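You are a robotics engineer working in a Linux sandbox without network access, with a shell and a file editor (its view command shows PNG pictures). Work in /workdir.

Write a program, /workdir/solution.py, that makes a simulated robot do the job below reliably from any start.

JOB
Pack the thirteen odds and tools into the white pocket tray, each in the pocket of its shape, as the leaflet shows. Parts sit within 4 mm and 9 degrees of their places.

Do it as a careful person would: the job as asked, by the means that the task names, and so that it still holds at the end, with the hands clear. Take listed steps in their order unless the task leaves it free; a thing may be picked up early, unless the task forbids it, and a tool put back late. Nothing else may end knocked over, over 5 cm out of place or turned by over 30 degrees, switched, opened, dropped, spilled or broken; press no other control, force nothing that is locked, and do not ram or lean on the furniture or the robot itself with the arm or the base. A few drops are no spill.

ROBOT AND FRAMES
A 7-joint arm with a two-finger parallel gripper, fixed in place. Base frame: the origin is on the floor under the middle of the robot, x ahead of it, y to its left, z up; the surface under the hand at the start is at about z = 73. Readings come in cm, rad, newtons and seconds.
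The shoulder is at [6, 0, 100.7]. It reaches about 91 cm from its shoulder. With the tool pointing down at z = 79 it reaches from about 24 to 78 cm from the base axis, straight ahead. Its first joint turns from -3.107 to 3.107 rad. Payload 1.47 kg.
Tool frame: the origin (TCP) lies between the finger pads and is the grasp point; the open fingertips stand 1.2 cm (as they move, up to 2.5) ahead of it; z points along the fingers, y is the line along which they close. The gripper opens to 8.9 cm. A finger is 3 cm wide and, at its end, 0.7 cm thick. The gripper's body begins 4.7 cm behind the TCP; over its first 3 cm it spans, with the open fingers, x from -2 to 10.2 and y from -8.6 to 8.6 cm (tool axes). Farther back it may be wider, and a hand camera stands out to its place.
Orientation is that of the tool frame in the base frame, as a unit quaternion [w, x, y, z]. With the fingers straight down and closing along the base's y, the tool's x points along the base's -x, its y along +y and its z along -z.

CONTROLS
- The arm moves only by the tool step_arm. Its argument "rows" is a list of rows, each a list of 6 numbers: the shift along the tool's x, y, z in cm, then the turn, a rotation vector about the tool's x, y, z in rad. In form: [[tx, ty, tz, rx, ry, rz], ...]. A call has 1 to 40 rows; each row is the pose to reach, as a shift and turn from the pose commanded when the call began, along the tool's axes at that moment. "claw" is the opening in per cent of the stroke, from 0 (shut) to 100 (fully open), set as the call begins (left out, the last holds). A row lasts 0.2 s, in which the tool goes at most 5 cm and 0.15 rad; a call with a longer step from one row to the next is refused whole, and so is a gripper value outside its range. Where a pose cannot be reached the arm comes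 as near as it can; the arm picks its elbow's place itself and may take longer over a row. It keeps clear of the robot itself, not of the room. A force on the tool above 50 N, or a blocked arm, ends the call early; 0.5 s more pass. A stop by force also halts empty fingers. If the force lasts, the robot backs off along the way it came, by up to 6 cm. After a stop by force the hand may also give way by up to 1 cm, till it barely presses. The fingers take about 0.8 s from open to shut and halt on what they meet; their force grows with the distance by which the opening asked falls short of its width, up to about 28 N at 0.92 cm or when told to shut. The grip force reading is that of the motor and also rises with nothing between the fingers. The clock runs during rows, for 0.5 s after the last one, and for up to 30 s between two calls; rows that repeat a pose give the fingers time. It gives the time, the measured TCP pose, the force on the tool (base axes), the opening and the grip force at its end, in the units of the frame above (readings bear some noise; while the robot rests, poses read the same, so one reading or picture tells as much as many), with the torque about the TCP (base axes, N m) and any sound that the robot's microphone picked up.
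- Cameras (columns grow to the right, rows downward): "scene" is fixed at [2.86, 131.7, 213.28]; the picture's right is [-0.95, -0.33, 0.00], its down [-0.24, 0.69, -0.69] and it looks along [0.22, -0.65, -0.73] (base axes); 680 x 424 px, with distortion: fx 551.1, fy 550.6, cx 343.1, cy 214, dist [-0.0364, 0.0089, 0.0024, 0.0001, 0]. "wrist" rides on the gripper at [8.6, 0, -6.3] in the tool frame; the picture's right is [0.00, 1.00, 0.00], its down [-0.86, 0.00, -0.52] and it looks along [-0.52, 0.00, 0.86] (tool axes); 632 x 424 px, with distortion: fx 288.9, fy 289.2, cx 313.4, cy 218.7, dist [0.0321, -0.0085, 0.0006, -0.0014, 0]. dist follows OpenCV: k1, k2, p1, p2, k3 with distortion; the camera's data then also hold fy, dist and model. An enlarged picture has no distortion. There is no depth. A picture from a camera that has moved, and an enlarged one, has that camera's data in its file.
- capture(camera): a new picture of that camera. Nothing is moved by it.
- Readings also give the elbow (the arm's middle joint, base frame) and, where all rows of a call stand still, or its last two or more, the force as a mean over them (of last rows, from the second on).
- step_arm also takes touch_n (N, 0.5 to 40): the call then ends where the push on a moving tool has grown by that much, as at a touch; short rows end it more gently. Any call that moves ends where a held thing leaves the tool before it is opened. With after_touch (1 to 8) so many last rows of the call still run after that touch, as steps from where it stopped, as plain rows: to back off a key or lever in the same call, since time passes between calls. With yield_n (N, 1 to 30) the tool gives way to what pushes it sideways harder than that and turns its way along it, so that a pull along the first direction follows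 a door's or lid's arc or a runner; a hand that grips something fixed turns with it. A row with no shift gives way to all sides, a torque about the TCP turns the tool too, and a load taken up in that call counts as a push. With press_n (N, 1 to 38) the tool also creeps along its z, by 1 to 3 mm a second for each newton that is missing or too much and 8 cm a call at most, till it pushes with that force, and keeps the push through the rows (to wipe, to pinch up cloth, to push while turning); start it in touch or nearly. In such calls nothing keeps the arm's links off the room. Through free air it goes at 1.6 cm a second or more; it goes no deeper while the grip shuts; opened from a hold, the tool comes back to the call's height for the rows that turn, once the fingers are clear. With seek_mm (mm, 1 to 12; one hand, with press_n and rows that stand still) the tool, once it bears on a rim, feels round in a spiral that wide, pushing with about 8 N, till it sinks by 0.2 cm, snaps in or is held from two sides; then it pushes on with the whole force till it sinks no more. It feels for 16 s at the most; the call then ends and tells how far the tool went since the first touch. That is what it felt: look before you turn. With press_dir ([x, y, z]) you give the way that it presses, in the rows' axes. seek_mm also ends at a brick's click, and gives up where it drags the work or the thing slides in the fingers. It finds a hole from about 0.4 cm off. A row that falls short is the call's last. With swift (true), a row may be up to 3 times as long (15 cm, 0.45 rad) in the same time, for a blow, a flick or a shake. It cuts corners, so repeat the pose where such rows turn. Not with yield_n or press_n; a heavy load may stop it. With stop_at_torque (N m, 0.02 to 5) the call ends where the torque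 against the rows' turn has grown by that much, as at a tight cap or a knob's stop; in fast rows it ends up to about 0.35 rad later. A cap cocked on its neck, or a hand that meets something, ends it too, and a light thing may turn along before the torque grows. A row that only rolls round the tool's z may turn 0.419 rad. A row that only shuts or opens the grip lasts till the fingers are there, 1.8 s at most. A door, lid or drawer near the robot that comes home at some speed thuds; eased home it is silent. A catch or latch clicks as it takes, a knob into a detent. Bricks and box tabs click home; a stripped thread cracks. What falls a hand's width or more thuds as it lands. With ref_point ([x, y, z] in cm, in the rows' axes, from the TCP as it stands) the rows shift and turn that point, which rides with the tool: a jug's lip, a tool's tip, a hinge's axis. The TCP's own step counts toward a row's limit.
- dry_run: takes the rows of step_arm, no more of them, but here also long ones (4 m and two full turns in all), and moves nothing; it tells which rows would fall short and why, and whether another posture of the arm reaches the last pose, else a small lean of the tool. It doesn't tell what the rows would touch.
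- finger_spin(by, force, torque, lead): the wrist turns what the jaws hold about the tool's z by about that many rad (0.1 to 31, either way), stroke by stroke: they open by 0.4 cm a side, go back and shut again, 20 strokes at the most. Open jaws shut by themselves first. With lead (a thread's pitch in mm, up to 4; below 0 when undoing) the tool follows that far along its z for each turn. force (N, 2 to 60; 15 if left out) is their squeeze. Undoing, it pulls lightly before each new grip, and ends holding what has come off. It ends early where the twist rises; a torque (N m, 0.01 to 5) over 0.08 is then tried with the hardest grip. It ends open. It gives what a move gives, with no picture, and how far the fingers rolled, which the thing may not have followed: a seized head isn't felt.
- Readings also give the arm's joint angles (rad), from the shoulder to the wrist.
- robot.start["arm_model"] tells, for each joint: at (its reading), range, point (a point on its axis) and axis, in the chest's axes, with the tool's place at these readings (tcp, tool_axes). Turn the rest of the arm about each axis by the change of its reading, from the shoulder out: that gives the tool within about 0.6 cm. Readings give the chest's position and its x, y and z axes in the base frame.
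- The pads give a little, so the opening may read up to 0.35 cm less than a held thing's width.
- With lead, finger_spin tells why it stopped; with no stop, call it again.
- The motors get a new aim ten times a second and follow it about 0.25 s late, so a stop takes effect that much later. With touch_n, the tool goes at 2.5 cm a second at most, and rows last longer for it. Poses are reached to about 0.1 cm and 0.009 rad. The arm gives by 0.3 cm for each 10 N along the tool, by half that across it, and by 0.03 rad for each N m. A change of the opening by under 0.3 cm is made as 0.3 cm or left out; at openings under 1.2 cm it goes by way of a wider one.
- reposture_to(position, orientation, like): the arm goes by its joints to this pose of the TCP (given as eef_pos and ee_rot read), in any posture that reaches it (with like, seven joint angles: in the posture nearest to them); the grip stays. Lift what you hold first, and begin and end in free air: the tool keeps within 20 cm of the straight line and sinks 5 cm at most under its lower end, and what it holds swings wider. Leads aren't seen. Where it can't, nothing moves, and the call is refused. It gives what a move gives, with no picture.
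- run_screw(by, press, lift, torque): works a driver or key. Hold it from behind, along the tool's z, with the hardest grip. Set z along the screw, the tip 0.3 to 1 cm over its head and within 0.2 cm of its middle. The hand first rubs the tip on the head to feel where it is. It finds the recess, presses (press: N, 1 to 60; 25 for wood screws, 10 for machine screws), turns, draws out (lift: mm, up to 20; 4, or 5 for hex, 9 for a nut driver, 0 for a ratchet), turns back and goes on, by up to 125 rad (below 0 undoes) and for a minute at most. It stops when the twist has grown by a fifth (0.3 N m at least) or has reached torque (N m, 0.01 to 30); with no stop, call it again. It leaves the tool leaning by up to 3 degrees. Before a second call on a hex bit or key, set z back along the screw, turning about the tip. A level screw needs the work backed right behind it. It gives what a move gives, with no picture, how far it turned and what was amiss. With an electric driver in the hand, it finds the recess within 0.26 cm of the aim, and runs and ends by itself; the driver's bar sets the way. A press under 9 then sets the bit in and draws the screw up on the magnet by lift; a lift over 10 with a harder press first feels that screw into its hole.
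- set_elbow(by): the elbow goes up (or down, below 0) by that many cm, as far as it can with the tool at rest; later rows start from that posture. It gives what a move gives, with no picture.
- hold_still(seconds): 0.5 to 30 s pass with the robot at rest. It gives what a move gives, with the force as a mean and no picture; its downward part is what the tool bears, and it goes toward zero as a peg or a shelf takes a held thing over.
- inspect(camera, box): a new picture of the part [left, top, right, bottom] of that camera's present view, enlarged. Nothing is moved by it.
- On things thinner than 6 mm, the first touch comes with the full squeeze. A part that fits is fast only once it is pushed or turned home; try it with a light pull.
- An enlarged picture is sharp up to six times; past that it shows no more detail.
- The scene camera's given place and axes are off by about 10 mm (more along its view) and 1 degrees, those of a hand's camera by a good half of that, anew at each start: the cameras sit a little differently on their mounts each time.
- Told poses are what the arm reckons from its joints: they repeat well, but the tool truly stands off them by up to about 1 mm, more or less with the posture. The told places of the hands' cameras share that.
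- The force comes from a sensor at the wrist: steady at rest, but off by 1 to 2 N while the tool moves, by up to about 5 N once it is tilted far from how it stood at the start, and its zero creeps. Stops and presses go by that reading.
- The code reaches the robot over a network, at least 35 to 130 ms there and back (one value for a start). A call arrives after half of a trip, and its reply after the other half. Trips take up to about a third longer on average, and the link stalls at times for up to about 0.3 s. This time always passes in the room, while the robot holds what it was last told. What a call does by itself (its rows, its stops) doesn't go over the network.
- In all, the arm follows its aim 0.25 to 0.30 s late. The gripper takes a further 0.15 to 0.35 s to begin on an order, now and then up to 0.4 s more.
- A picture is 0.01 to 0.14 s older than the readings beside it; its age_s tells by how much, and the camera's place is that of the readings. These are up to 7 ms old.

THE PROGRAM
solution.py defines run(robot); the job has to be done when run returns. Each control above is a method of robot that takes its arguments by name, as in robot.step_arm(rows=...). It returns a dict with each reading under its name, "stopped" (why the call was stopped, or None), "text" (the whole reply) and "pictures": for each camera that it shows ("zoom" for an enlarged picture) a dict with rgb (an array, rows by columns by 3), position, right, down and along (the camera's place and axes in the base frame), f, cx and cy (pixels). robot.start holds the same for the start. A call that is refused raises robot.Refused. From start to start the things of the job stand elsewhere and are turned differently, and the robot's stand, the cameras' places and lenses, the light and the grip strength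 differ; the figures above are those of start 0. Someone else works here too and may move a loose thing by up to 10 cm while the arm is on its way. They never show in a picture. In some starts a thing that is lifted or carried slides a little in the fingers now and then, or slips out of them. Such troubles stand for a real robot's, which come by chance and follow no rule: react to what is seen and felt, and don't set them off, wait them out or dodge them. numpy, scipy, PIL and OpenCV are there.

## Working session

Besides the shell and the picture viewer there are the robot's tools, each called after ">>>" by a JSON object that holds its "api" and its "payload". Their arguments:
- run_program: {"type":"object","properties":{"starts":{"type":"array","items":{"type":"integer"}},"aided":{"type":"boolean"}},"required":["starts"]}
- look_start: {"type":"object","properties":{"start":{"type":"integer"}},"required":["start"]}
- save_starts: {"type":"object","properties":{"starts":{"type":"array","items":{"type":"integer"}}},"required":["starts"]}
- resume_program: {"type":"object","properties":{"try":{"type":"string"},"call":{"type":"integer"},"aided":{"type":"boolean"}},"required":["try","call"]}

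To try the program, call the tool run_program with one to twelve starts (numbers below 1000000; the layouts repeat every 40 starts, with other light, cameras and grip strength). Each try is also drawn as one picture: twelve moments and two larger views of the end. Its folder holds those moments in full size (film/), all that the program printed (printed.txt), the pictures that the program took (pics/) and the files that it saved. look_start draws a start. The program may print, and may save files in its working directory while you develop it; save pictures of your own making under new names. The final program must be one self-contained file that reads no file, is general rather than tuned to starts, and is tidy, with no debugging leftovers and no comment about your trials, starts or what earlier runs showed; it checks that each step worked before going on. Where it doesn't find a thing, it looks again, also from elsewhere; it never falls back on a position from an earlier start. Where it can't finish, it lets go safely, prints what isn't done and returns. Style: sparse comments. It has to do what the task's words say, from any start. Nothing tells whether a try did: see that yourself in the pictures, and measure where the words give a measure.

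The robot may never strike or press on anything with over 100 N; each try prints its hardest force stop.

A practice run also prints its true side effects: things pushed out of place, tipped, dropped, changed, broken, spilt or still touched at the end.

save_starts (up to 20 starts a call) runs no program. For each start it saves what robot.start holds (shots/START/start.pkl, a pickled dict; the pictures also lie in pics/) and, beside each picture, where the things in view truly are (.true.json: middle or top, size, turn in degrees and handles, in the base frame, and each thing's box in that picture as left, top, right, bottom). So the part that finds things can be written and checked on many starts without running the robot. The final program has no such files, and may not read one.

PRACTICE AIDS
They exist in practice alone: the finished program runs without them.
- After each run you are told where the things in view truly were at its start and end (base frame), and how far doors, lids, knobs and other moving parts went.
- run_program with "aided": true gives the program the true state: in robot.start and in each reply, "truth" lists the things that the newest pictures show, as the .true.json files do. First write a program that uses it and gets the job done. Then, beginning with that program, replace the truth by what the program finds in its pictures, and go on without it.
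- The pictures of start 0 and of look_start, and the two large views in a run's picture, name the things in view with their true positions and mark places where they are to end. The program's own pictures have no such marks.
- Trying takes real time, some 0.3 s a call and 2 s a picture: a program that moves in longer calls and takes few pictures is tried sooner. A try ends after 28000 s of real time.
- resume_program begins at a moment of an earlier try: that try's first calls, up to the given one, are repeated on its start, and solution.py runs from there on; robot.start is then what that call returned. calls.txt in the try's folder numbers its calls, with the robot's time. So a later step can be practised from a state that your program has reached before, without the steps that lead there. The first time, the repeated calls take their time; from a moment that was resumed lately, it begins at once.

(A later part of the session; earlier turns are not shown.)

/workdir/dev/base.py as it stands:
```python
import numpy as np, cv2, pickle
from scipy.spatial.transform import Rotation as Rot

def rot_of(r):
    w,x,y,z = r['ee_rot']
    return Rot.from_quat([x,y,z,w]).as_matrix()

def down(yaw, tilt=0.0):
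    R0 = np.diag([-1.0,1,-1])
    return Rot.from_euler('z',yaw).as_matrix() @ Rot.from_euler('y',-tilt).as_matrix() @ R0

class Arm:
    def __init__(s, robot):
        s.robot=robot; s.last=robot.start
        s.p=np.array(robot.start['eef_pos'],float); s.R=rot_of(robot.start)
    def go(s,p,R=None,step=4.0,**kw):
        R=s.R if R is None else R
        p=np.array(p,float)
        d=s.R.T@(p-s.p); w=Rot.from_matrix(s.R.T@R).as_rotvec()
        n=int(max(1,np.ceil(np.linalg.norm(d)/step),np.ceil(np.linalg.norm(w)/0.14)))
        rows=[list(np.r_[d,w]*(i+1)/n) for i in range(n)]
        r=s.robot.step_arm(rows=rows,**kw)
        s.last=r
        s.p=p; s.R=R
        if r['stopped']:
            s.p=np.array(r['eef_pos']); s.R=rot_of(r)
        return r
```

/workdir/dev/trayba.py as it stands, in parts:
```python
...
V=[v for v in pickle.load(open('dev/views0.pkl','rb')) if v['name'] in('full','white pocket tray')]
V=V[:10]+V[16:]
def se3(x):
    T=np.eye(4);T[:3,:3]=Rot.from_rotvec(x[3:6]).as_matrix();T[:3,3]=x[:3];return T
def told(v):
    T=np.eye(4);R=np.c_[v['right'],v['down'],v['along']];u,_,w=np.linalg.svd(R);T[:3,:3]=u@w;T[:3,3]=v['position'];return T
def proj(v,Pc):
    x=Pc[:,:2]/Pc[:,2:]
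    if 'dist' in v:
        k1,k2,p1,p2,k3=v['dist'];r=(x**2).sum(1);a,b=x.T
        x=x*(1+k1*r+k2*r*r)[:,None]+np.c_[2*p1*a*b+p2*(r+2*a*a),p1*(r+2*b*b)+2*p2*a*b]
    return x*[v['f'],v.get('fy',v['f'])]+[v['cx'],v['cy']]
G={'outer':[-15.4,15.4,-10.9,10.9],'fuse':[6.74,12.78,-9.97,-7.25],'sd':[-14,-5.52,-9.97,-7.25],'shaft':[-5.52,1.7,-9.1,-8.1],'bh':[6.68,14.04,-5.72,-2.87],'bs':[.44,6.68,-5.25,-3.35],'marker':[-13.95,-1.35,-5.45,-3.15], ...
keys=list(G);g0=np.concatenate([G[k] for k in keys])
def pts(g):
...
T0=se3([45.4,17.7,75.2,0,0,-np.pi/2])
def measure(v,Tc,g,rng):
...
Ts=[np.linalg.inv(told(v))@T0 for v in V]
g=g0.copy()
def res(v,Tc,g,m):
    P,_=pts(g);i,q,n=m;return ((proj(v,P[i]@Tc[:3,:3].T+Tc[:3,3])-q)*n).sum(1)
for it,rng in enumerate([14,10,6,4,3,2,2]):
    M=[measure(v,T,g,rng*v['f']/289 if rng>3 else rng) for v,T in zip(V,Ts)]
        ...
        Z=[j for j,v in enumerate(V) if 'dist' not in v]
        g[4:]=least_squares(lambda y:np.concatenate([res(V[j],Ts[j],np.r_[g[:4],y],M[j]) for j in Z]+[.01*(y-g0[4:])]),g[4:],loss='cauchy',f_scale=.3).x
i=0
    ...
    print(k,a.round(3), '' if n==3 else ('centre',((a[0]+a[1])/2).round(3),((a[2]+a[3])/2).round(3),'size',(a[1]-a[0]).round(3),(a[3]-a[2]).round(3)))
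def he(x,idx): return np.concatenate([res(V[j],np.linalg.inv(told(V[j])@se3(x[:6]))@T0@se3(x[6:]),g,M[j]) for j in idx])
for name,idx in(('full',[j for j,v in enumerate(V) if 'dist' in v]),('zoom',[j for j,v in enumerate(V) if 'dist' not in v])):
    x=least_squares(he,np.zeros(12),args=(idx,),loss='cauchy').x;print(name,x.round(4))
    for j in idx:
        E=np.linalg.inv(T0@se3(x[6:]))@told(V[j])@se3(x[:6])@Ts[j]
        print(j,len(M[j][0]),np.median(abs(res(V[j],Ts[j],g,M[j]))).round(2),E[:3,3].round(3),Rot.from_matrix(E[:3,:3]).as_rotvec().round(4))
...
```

View /workdir/dev/a.jpg

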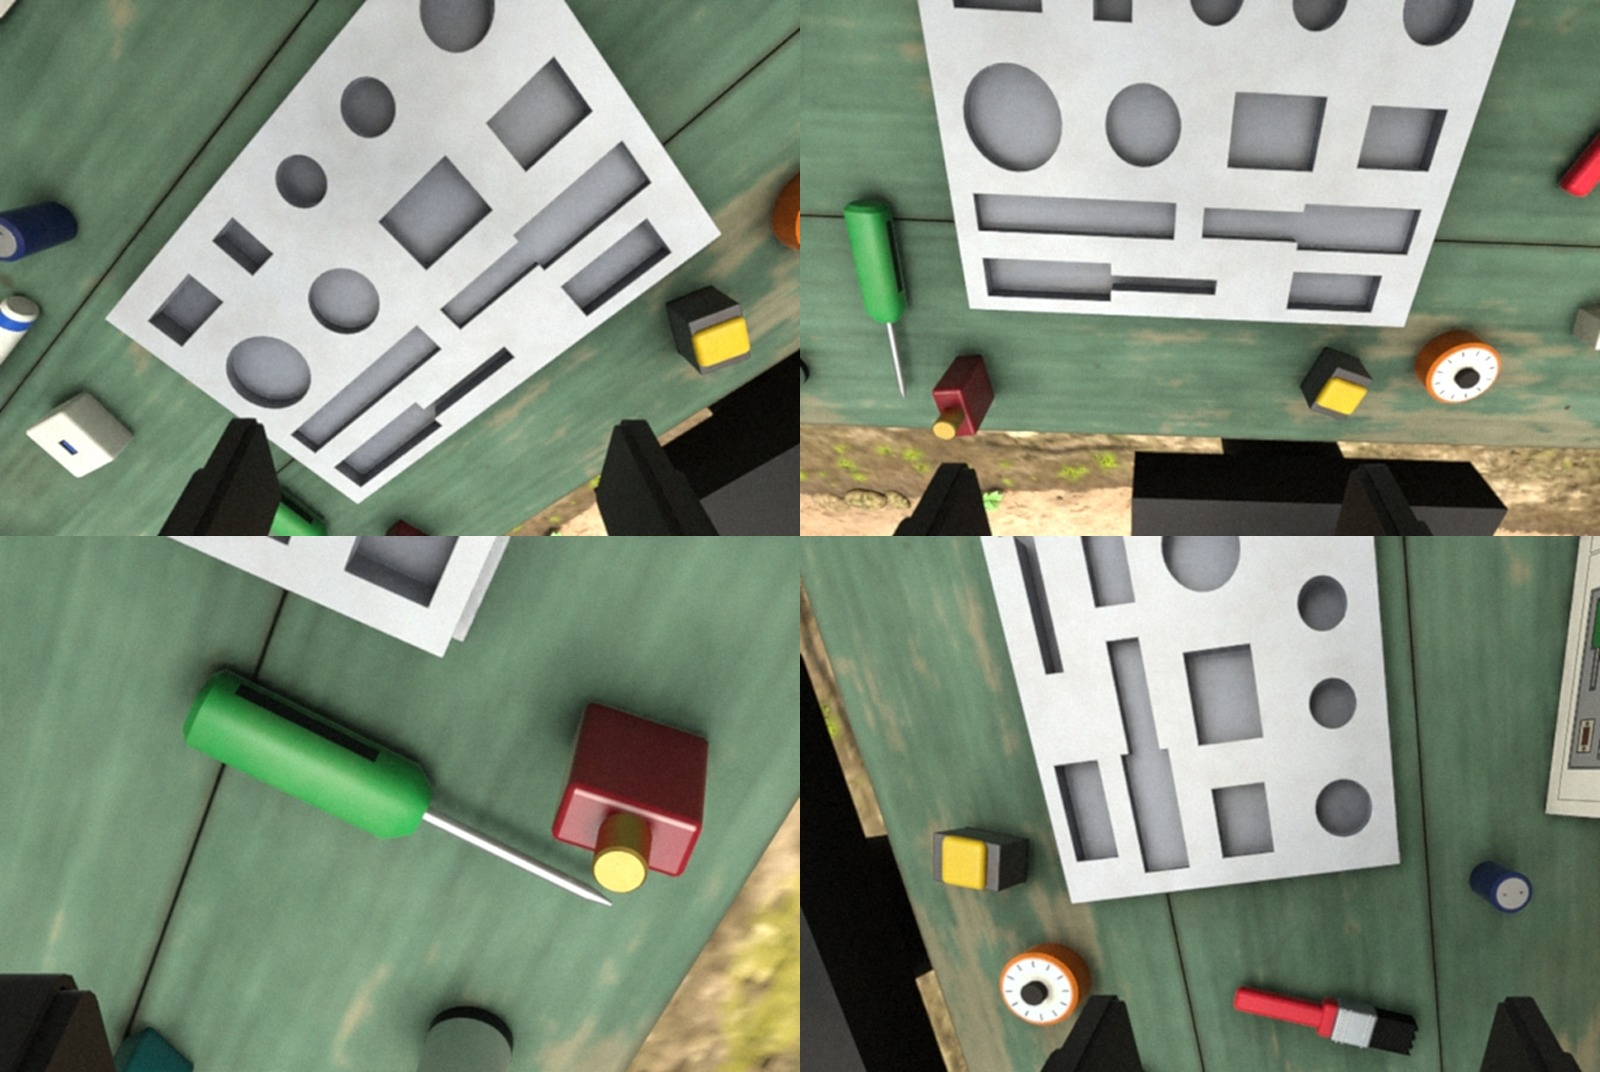

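```bash
cd /workdir && python3 - <<'EOF'
s=open('dev/trayba.py').read()
s=s.replace("keys=list(G);","""G={k:(list(np.array(a)*([30/30.8]*2+[21/21.8]*2)) if len(a)==4 else list(np.array(a)*[30/30.8,21/21.8,.97])) for k,a in G.items()}
G['shaft']=[-5.35,1.65,-8.75,-7.75]
keys=list(G);""")
s=s.replace("g[4:]=least_squares(lambda y:np.concatenate([res(V[j],Ts[j],np.r_[g[:4],y],M[j]) for j in Z]+[.01*(y-g0[4:])]),g[4:],loss='cauchy',f_scale=.3).x",
"g[4:]=least_squares(lambda y:np.concatenate([res(V[j],Ts[j],np.r_[g[:4],y],M[j]) for j in Z]+[.3*(y-g0[4:])]),g[4:],loss='cauchy',f_scale=.3).x")
s=s.replace("[14,10,6,4,3,2,2]","[14,10,6,4,3,3,3,2,2,2]")
s=s.replace("@T0@se3(x[6:]),g,M[j])","@T0@se3(x[6:12]),g*x[12],M[j])").replace("least_squares(he,np.zeros(12),args=(idx,),loss='cauchy')","least_squares(he,np.r_[np.zeros(12),1],args=(idx,),loss='soft_l1',x_scale='jac')").replace("T0@se3(x[6:]))@","T0@se3(x[6:12]))@").replace("for j in idx:\n        E","for j in idx[::2]:\n        E")
open('dev/trayba.py','w').write(s)
EOF
python3 dev/trayba.py 2>/dev/null | sed 's/np.float64//g'
```

```text
outer [-15.   15.  -10.5  10.5] ('centre', (0.0), (0.0), 'size', (30.0), (21.0))
fuse [ 6.607 12.415 -9.624 -6.986] ('centre', (9.511), (-8.305), 'size', (5.809), (2.638))
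sd [-13.575  -5.29   -9.596  -6.939] ('centre', (-9.432), (-8.267), 'size', (8.284), (2.656))
shaft [-5.719  1.686 -8.806 -7.757] ('centre', (-2.017), (-8.281), 'size', (7.405), (1.049))
bh [ 6.525 13.625 -5.575 -2.725] ('centre', (10.075), (-4.15), 'size', (7.1), (2.85))
bs [ 0.455  6.59  -5.049 -3.194] ('centre', (3.522), (-4.122), 'size', (6.135), (1.855))
marker [-13.559  -1.278  -5.215  -2.954] ('centre', (-7.419), (-4.085), 'size', (12.281), (2.262))
tr [ 9.126 13.335 -0.592  2.621] ('centre', (11.231), (1.015), 'size', (4.209), (3.212))
ch [ 1.575  6.605 -0.873  2.966] ('centre', (4.09), (1.046), 'size', (5.03), (3.839))
bat [-6.047 -4.098  5.868  8.709] ('centre', (-5.073), (7.288), 'size', (1.949), (2.841))
bot [-13.128  -8.658   6.099   8.551] ('centre', (-10.893), (7.325), 'size', (4.469), (2.452))
buz [-3.391  1.085  2.118] 
tim [-10.704   1.118   2.724] 
mot [11.268  7.161  1.706] 
c1 [5.309 7.206 1.36 ] 
c2 [0.126 7.247 1.364] 
full [-2.0000e-04 -8.5300e-02 -1.3094e+00 -1.2000e-03 -6.1000e-03 -3.9000e-03
 -1.9860e-01  2.0170e-01 -4.8800e-02 -1.7000e-03 -0.0000e+00 -4.0000e-04
  1.0028e+00]
0 412 0.13 [-0.084  0.004  0.111] [ 0.0033 -0.0099 -0.0008]
4 234 0.12 [ 0.119 -0.12   0.24 ] [ 0.0051 -0.0049 -0.0011]
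8 437 0.12 [0.073 0.033 0.198] [-0.0017 -0.0126 -0.0003]
12 143 0.11 [0.046 0.036 0.24 ] [ 0.0077 -0.0158 -0.0033]
16 390 0.18 [-0.026  0.017 -0.025] [ 0.0069 -0.0032 -0.0004]
20 438 0.16 [-0.038  0.026  0.038] [ 0.0003 -0.0104 -0.0009]
24 315 0.15 [0.07  0.069 0.15 ] [-0.0044 -0.0005  0.0025]
28 341 0.16 [-0.045 -0.002  0.033] [-0.002  -0.0076  0.0009]
32 221 0.21 [-0.031 -0.022 -0.141] [-0.0194  0.0007 -0.0051]
36 438 0.18 [0.088 0.023 0.249] [-0.0001 -0.0037  0.0006]
zoom [-1.3400e-02 -9.8200e-02 -1.2850e+00 -1.1000e-03 -6.2000e-03 -3.5000e-03
 -2.0260e-01  2.0860e-01 -8.2200e-02 -1.1000e-03 -6.0000e-04 -6.0000e-04
  1.0028e+00]
1 406 0.11 [-0.083  0.004  0.112] [ 0.005  -0.0089 -0.0008]
5 243 0.21 [ 0.133 -0.122  0.235] [ 0.0038 -0.0039 -0.0012]
9 407 0.11 [0.074 0.04  0.179] [ 0.0005 -0.0123 -0.0003]
13 159 0.22 [0.084 0.001 0.41 ] [ 0.0069 -0.0235 -0.0039]
17 382 0.18 [-0.02   0.008 -0.024] [ 0.006  -0.0031 -0.0007]
21 422 0.2 [-0.032  0.03   0.041] [ 0.0027 -0.008  -0.0009]
25 310 0.19 [0.07  0.074 0.16 ] [-0.0042 -0.0002  0.0022]
29 341 0.17 [-0.042 -0.017  0.041] [ 0.0011 -0.0066  0.0009]
33 222 0.27 [-0.033 -0.034 -0.149] [-0.0221  0.0025 -0.0058]
37 427 0.19 [0.081 0.024 0.247] [ 0.0009 -0.0038  0.0004]
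```

```bash
cd /workdir && python3 - <<'EOF'
s=open('dev/trayba.py').read()
s=s[:s.index("for it,rng in enumerate")]
s+='''
for it,rng in enumerate([14,10,6,4,3]):
    M=[measure(v,T,g,rng*v['f']/289 if rng>3 else rng) for v,T in zip(V,Ts)]
    for j,v in enumerate(V):
        x=least_squares(lambda x:np.r_[res(v,Ts[j]@se3(x),g,M[j]),x*[1,1,1,50,50,50]*(1 if it<3 else .01)],np.zeros(6),loss='cauchy',f_scale=max(.3,rng/4)).x;Ts[j]=Ts[j]@se3(x)
Z=[j for j,v in enumerate(V) if 'dist' not in v]
ng=len(g)
def pose(x,k): return np.linalg.inv(told(V[Z[k]])@se3(x[:6]))@T0@se3(x[6:12])@se3(x[12+ng+6*k:18+ng+6*k])
x=np.r_[0,-.1,-1.3,0,-.006,-.003,-.2,.2,0,0,0,0,g,np.zeros(6*len(Z))]
def F(x,only=None):
    gg=x[12:12+ng]
    P,_=pts(gg)
    out=[]
    for k,j in enumerate(Z):
        Tc=pose(x,k);i,q,n=M[j];out.append(((proj(V[j],P[i]@Tc[:3,:3].T+Tc[:3,3])-q)*n).sum(1)/.3)
    return np.concatenate(out)
for it in range(14):
    if it in(5,8,11):
        g=x[12:12+ng]
        for k,j in enumerate(Z): M[j]=measure(V[j],pose(x,k),g,2.5)
    r=F(x);w=1/np.sqrt(1+(r/(6 if it<3 else 1.5))**2)
    J=np.array([(F(x+1e-5*np.eye(len(x))[i])-r)/1e-5 for i in range(len(x))]).T
    pw=np.r_[np.zeros(12),np.full(ng,.5),np.tile([1/.05]*3+[1/.002]*3,len(Z))];px=np.r_[np.zeros(12),g0,np.zeros(6*len(Z))]
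    C=np.zeros((3,len(x)));C[0,12:14]=1e3;C[1,14:16]=1e3;C[2,11]=1e4
    A=np.vstack([J*w[:,None],np.diag(pw),C[:2]]);b=np.r_[r*w,pw*(x-px),C[:2]@x]
    x=x-np.linalg.lstsq(A,b,rcond=None)[0]
g=x[12:12+ng];i=0
for k in keys:
    n=len(G[k]);a=g[i:i+n];i+=n
    print(k,a.round(3), '' if n==3 else ('centre',((a[0]+a[1])/2).round(3),((a[2]+a[3])/2).round(3),'size',(a[1]-a[0]).round(3),(a[3]-a[2]).round(3)))
np.set_printoptions(suppress=True)
print(x[:12].round(4),np.median(abs(r))*.3)
print(x[12+ng:].reshape(-1,6).round(4))
pickle.dump(x[:12],open('dev/he0.pkl','wb'))
'''
open('dev/trayba2.py','w').write(s)
EOF
time python3 dev/trayba2.py 2>/dev/null | sed 's/np.float64//g'
```

```text
outer [-15.001  15.001 -10.507  10.507] ('centre', (0.0), (-0.0), 'size', (30.002), (21.014))
fuse [ 6.57  12.427 -9.524 -6.864] ('centre', (9.499), (-8.194), 'size', (5.857), (2.661))
sd [-13.62   -5.366  -9.522  -6.862] ('centre', (-9.493), (-8.192), 'size', (8.254), (2.66))
shaft [-5.356  1.623 -8.725 -7.671] ('centre', (-1.867), (-8.198), 'size', (6.98), (1.054))
bh [ 6.471 13.63  -5.434 -2.563] ('centre', (10.05), (-3.998), 'size', (7.159), (2.871))
bs [ 0.373  6.507 -4.931 -3.065] ('centre', (3.44), (-3.998), 'size', (6.134), (1.865))
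marker [-13.621  -1.365  -5.13   -2.864] ('centre', (-7.493), (-3.997), 'size', (12.256), (2.267))
tr [ 9.069 13.314 -0.407  2.829] ('centre', (11.191), (1.211), 'size', (4.245), (3.236))
ch [ 1.478  6.529 -0.727  3.13 ] ('centre', (4.003), (1.202), 'size', (5.052), (3.857))
bat [-6.172 -4.226  5.977  8.821] ('centre', (-5.199), (7.399), 'size', (1.946), (2.843))
bot [-13.217  -8.775   6.175   8.623] ('centre', (-10.996), (7.399), 'size', (4.442), (2.448))
buz [-3.495  1.199  2.121] 
tim [-10.793   1.198   2.719] 
mot [11.199  7.4    1.718] 
c1 [5.201 7.4   1.367] 
c2 [1.000e-03 7.401e+00 1.367e+00] 
[-0.0174 -0.0573 -1.2881  0.     -0.006  -0.0031 -0.1202  0.0944 -0.078
  0.0023  0.0019 -0.0056] 0.07412360116092048
[[-0.0644 -0.002   0.0218 -0.0003  0.0016  0.0002]
 [ 0.0233  0.0107  0.04    0.0015  0.0016  0.0001]
 [-0.004  -0.0237  0.0077  0.0001  0.0005  0.0003]
 [ 0.0709 -0.0202 -0.0424 -0.0001 -0.0016  0.0001]
 [ 0.0561  0.0366  0.0205  0.0007 -0.0021  0.0004]
 [ 0.0862  0.043   0.0121  0.0005 -0.0021  0.0004]
 [ 0.0339  0.0741  0.0167  0.0025 -0.0008  0.0005]
 [-0.0698  0.0109  0.0211  0.0003  0.0014  0.0003]
 [-0.0207 -0.0094 -0.0284 -0.0002  0.0004 -0.0001]
 [ 0.0083 -0.0085 -0.0298 -0.0008  0.0001 -0.0004]
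 [-0.0134  0.0176 -0.0091  0.0004  0.0003 -0.0002]
 [-0.0126  0.0313 -0.012  -0.001   0.      0.0004]
 [-0.0167  0.0035 -0.0055 -0.0013  0.0011  0.0003]
 [-0.0055 -0.0083 -0.002  -0.0004 -0.0003 -0.0001]
 [-0.0152 -0.0429  0.0022  0.001  -0.0005  0.0002]
 [ 0.05   -0.0518 -0.0306 -0.001  -0.0019 -0.0006]
 [-0.0309 -0.026  -0.0444 -0.0012 -0.0003 -0.0004]
 [-0.0118 -0.0311  0.0008 -0.0008  0.001  -0.0003]
 [-0.0524  0.0208  0.0433  0.0006  0.0007 -0.0004]
 [-0.0113 -0.0243  0.018  -0.0004  0.0009 -0.0006]]
real	0m29.311s
user	0m29.569s
sys	0m0.460s
```

```bash
cd /workdir
cat dev/base.py > solution.py
cat >> solution.py <<'EOF'

def proj(pic,P):
    d=np.asarray(P,float)-pic['position']
    z=d@pic['along']
    return np.array([pic['cx']+pic['f']*(d@pic['right'])/z, pic['cy']+pic['f']*(d@pic['down'])/z]), z

def run(robot):
    a=Arm(robot); out=[]
    sc=robot.start['pictures']['scene']
    def keep(r,name,cam):
        p=dict(r['pictures'][cam]); p['name']=name; p['eef']=a.last['eef_pos']; p['rot']=a.last['ee_rot']; p['open']=a.last['opening']; out.append(p); return p
    def hold(n=2,**k):
        a.last=robot.step_arm(rows=[[0]*6]*n,**k); return a.last
    def side(name):
        uv,z=proj(sc,a.p-a.R[:,2]*8); h=551/z*13
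        keep(robot.inspect(camera='scene',box=[int(uv[0]-h*1.6),int(uv[1]-h),int(uv[0]+h*1.6),int(uv[1]+h)]),name,'zoom')
    R=down(-0.3,-0.7)
    a.go([48,16,90],R); hold()
    side('front100'); hold(6,claw=30); side('front30')
    a.go([48,16,90],R@Rot.from_euler('z',np.pi/2).as_matrix()); hold(); side('side30')
    a.go([52,32,80],down(-0.8,0)); 
    for c in (100,70,50,30,15,0):
        t=a.last['clock']; r=hold(6,claw=c); print(c,r['opening'],r['grip_force'],r['clock']-t)
        keep(robot.capture(camera='wrist'),'fingers','wrist')
    a.go([45,15,82],down(-0.8,0))
    for c in (100,70,50,30,15,0):
        a.go([45,15,76.2],claw=c); hold(4); t=a.last['clock']
        r=a.go([45,15,73.7],step=0.07,touch_n=3)
        print('touch',c,r['opening'],r['eef_pos'],r['force'],r['stopped'],r['clock']-t)
        r=hold(3); print('   ',r['eef_pos'],r['force'])
        r=robot.step_arm(rows=[[0,0,0.2,0,0,0]]*3); print('   ',r['eef_pos'],r['force'],r['stopped'])
        r=robot.step_arm(rows=[[0,0,-1,0,0,0]]*3); print('   ',r['eef_pos'],r['force'])
        a.p=np.array(r['eef_pos']); a.last=r
    a.go([45,20,95],claw=100)
    a.go([62,36,97],down(0.3,0.4)) if False else None
    r=a.go([58,36,97],down(0.2,0.45)); hold(); print(r['text'])
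    pic=keep(robot.capture(camera='wrist'),'leaf','wrist')
    for t in a.last['truth']:
        if t['name']=='leaflet': print(t)
    for b in ([130,110,310,230],[220,110,400,230],[310,110,490,230]):
        keep(robot.inspect(camera='wrist',box=b),'leaf','zoom')
    t=a.last['clock']; r=robot.set_elbow(by=30); print(r['text'])
    pickle.dump(out,open('views.pkl','wb'))
EOF
```

```text
(no output)
```

>>> {"api": "run_program", "payload": {"starts": [4], "aided": true}}

```text
start 4: the program ran to its end; ended at 100 s after 66 calls; force stops 0; side effects: none; picture: runs/007_start4/film.png
truly, at the start (base frame, cm): white pocket tray middle [52.6, 34.4, 74.1], turned -44.0 degrees; green screwdriver middle [31.9, 63.1, 74.2], turned -136.0 degrees; short red brush middle [67.5, 17.2, 73.9], turned -130.0 degrees; blue marker middle [34.0, 51.0, 74.0], turned 140.0 degrees; porcelain fuse holder middle [41.0, 20.4, 74.2], turned -5.0 degrees; orange timer middle [78.2, 17.7, 74.5], turned -17.0 degrees; round black buzzer middle [58.0, 11.2, 74.0], turned -52.0 degrees; white phone charger middle [18.1, 41.2, 74.4], turned 49.0 degrees; yellow transformer middle [67.0, 2.1, 74.8], turned -120.0 degrees; dark red scent bottle middle [60.4, 51.6, 76.4], turned -4.0 degrees; teal block battery middle [51.1, 59.1, 75.4], turned -74.0 degrees; tall blue capacitor middle [22.0, 36.1, 75.1], turned 155.0 degrees; tall blue capacitor middle [52.9, 8.2, 75.1], turned -29.0 degrees; round silver motor middle [26.5, 43.2, 75.6], turned 117.0 degrees
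truly, at the end (base frame, cm): white pocket tray middle [52.6, 34.4, 74.1], turned -44.0 degrees; green screwdriver middle [31.9, 63.1, 74.2], turned -136.0 degrees; short red brush middle [67.5, 17.2, 73.9], turned -130.0 degrees; blue marker middle [34.0, 51.0, 74.0], turned 140.0 degrees; porcelain fuse holder middle [41.0, 20.4, 74.2], turned -5.0 degrees; orange timer middle [78.2, 17.7, 74.5], turned -17.0 degrees; round black buzzer middle [58.0, 11.2, 74.0], turned -52.0 degrees; white phone charger middle [18.1, 41.2, 74.4], turned 49.0 degrees; yellow transformer middle [67.0, 2.1, 74.8], turned -120.0 degrees; dark red scent bottle middle [60.4, 51.6, 76.4], turned -4.0 degrees; teal block battery middle [51.1, 59.1, 75.4], turned -74.0 degrees; tall blue capacitor middle [22.0, 36.1, 75.1], turned 155.0 degrees; tall blue capacitor middle [52.9, 8.2, 75.1], turned -29.0 degrees; round silver motor middle [26.5, 43.2, 75.6], turned 117.0 degrees; leaflet middle [79.6, 54.0, 86.3], turned -48.0 degrees
 4.199999999999996
    [45.03, 14.98, 75.12] [0.1, 0.1, 0.2]
    [45.05, 14.99, 75.11] [-1.6, 0.1, 5.2] None
    [45.02, 15.02, 75.86] [0.1, 0.0, -0.1]
touch 50 4.39 [45.01, 14.96, 75.43] [0.3, 0.3, 0.1] stopped in row 15: the force on the tool changed by as much as was asked; the commanded pose now lies on the row's line, as far along as the tool got 3.700000000000003
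    [45.01, 14.96, 75.43] [0.3, 0.2, 0.1]
    [45.02, 14.96, 75.43] [-1.8, 0.3, 5.2] None
    [44.96, 14.96, 76.18] [0.3, 0.2, 0.0]
touch 30 2.68 [45.05, 15.03, 75.57] [0.2, 0.2, 0.3] stopped in row 12: the force on the tool changed by as much as was asked; the commanded pose now lies on the row's line, as far along as the tool got 3.0
    [45.05, 15.04, 75.57] [0.1, 0.3, 0.1]
    [45.05, 15.04, 75.57] [-2.0, 0.1, 5.6] None
    [45.01, 15.02, 76.33] [0.1, 0.2, -0.1]
touch 15 1.27 [45.04, 15.03, 75.57] [0.3, 0.3, 0.3] stopped in row 12: the force on the tool changed by as much as was asked; the commanded pose now lies on the row's line, as far along as the tool got 3.0
    [45.04, 15.03, 75.57] [0.1, 0.4, 0.1]
    [45.04, 15.03, 75.57] [-1.9, 0.0, 5.7] None
    [44.99, 14.98, 76.37] [0.1, 0.2, -0.1]
touch 0 0.0 [45.02, 15.02, 75.48] [0.2, 0.1, 0.5] stopped in row 12: the force on the tool changed by as much as was asked; the commanded pose now lies on the row's line, as far along as the tool got 3.0999999999999943
    [45.02, 15.02, 75.48] [0.2, 0.1, 0.3]
    [45.02, 15.02, 75.47] [-1.8, -0.4, 5.9] None
    [44.96, 15.02, 76.26] [0.4, 0.0, 0.2]
clock: 97.1
eef_pos: [58.1, 36.07, 96.97]
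ee_rot: [0.22, -0.099, 0.97, 0.02]
force: [0.6, 0.3, -0.3]
wrist_torque: [-0.03, 0.08, 0.0]
opening: 8.88
grip_force: 0.0
joint angles: [1.555, 0.508, -1.044, 1.806, 0.384, 0.675, -2.936]
elbow: [10.78, 16.5, 125.01]
joints allow a turn about the tool's z of: [6.283, -0.349]
chest position: [-0.0, -0.01, 100.7]
chest axes: [[1.0, 0.0, 0.0], [0.0, 1.0, 0.0], [0.0, 0.0, 1.0]]
{'name': 'leaflet', 'centre': [79.6, 54.0, 86.3], 'size': [42.0, 19.3, 26.5], 'yaw': -48.0, 'tilt': 0, 'foot_top_z': [73.0, 99.5]}
clock: 99.8
eef_pos: [58.07, 36.07, 97.01]
ee_rot: [0.221, -0.098, 0.97, 0.02]
force: [0.7, 0.3, 0.1]
wrist_torque: [-0.03, 0.11, -0.01]
opening: 8.88
grip_force: 0.0
joint angles: [1.325, 0.377, -0.752, 1.82, 0.096, 0.635, -2.747]
elbow: [13.01, 12.99, 126.5]
out of reach, approached as far as the arm can: row 1
chest position: [-0.0, -0.01, 100.7]
chest axes: [[1.0, 0.0, 0.0], [0.0, 1.0, 0.0], [0.0, 0.0, 1.0]]
```

```bash
cd /workdir && head -14 runs/007_start4/printed.txt | cut -c1-130; python3 -c "
import pickle,cv2,numpy as np
V=pickle.load(open('runs/007_start4/views.pkl','rb'))
print([(v['name'],round(v['f']),v['open']) for v in V])
g=lambda i:cv2.resize(np.ascontiguousarray(V[i]['rgb'][:,:,::-1]),(632,424))
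gm=lambda im:(255*(im/255.)**.6).astype(np.uint8)
cv2.imwrite('dev/a.jpg',np.vstack([np.hstack([gm(g(i)) for i in r]) for r in ((0,1,2),(3,5,6))]),[1,92])
cv2.imwrite('dev/b.jpg',np.hstack([cv2.rotate(g(i),cv2.ROTATE_180) for i in (9,10)]),[1,92])
"
```

```text
100 8.88 0.1 2.8999999999999986
70 6.19 0.0 2.3000000000000007
50 4.49 0.0 2.3999999999999986
30 2.68 0.1 2.5
15 1.27 0.0 2.400000000000002
0 0.0 22.7 2.3000000000000007
touch 100 8.88 [45.02, 15.03, 74.28] [0.4, 0.2, 0.1] stopped in row 30: the force on the tool changed by as much as was asked; the
    [45.02, 15.02, 74.28] [0.3, 0.3, -0.1]
    [45.02, 15.02, 74.27] [-2.1, -0.2, 4.7] None
    [45.01, 14.99, 75.08] [0.4, 0.2, 0.0]
touch 70 6.19 [45.04, 14.98, 75.12] [0.1, 0.0, 0.2] stopped in row 18: the force on the tool changed by as much as was asked; the 
    [45.03, 14.98, 75.12] [0.1, 0.1, 0.2]
    [45.05, 14.99, 75.11] [-1.6, 0.1, 5.2] None
    [45.02, 15.02, 75.86] [0.1, 0.0, -0.1]
[('front100', 1155, 8.88), ('front30', 1155, 2.64), ('side30', 1155, 2.64), ('fingers', 289, 8.88), ('fingers', 289, 6.19), ('fingers', 289, 4.49), ('fingers', 289, 2.68), ('fingers', 289, 1.27), ('fingers', 289, 0.0), ('leaf', 289, 8.88), ('leaf', 1019, 8.88), ('leaf', 1018, 8.88), ('leaf', 1019, 8.88)]
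```

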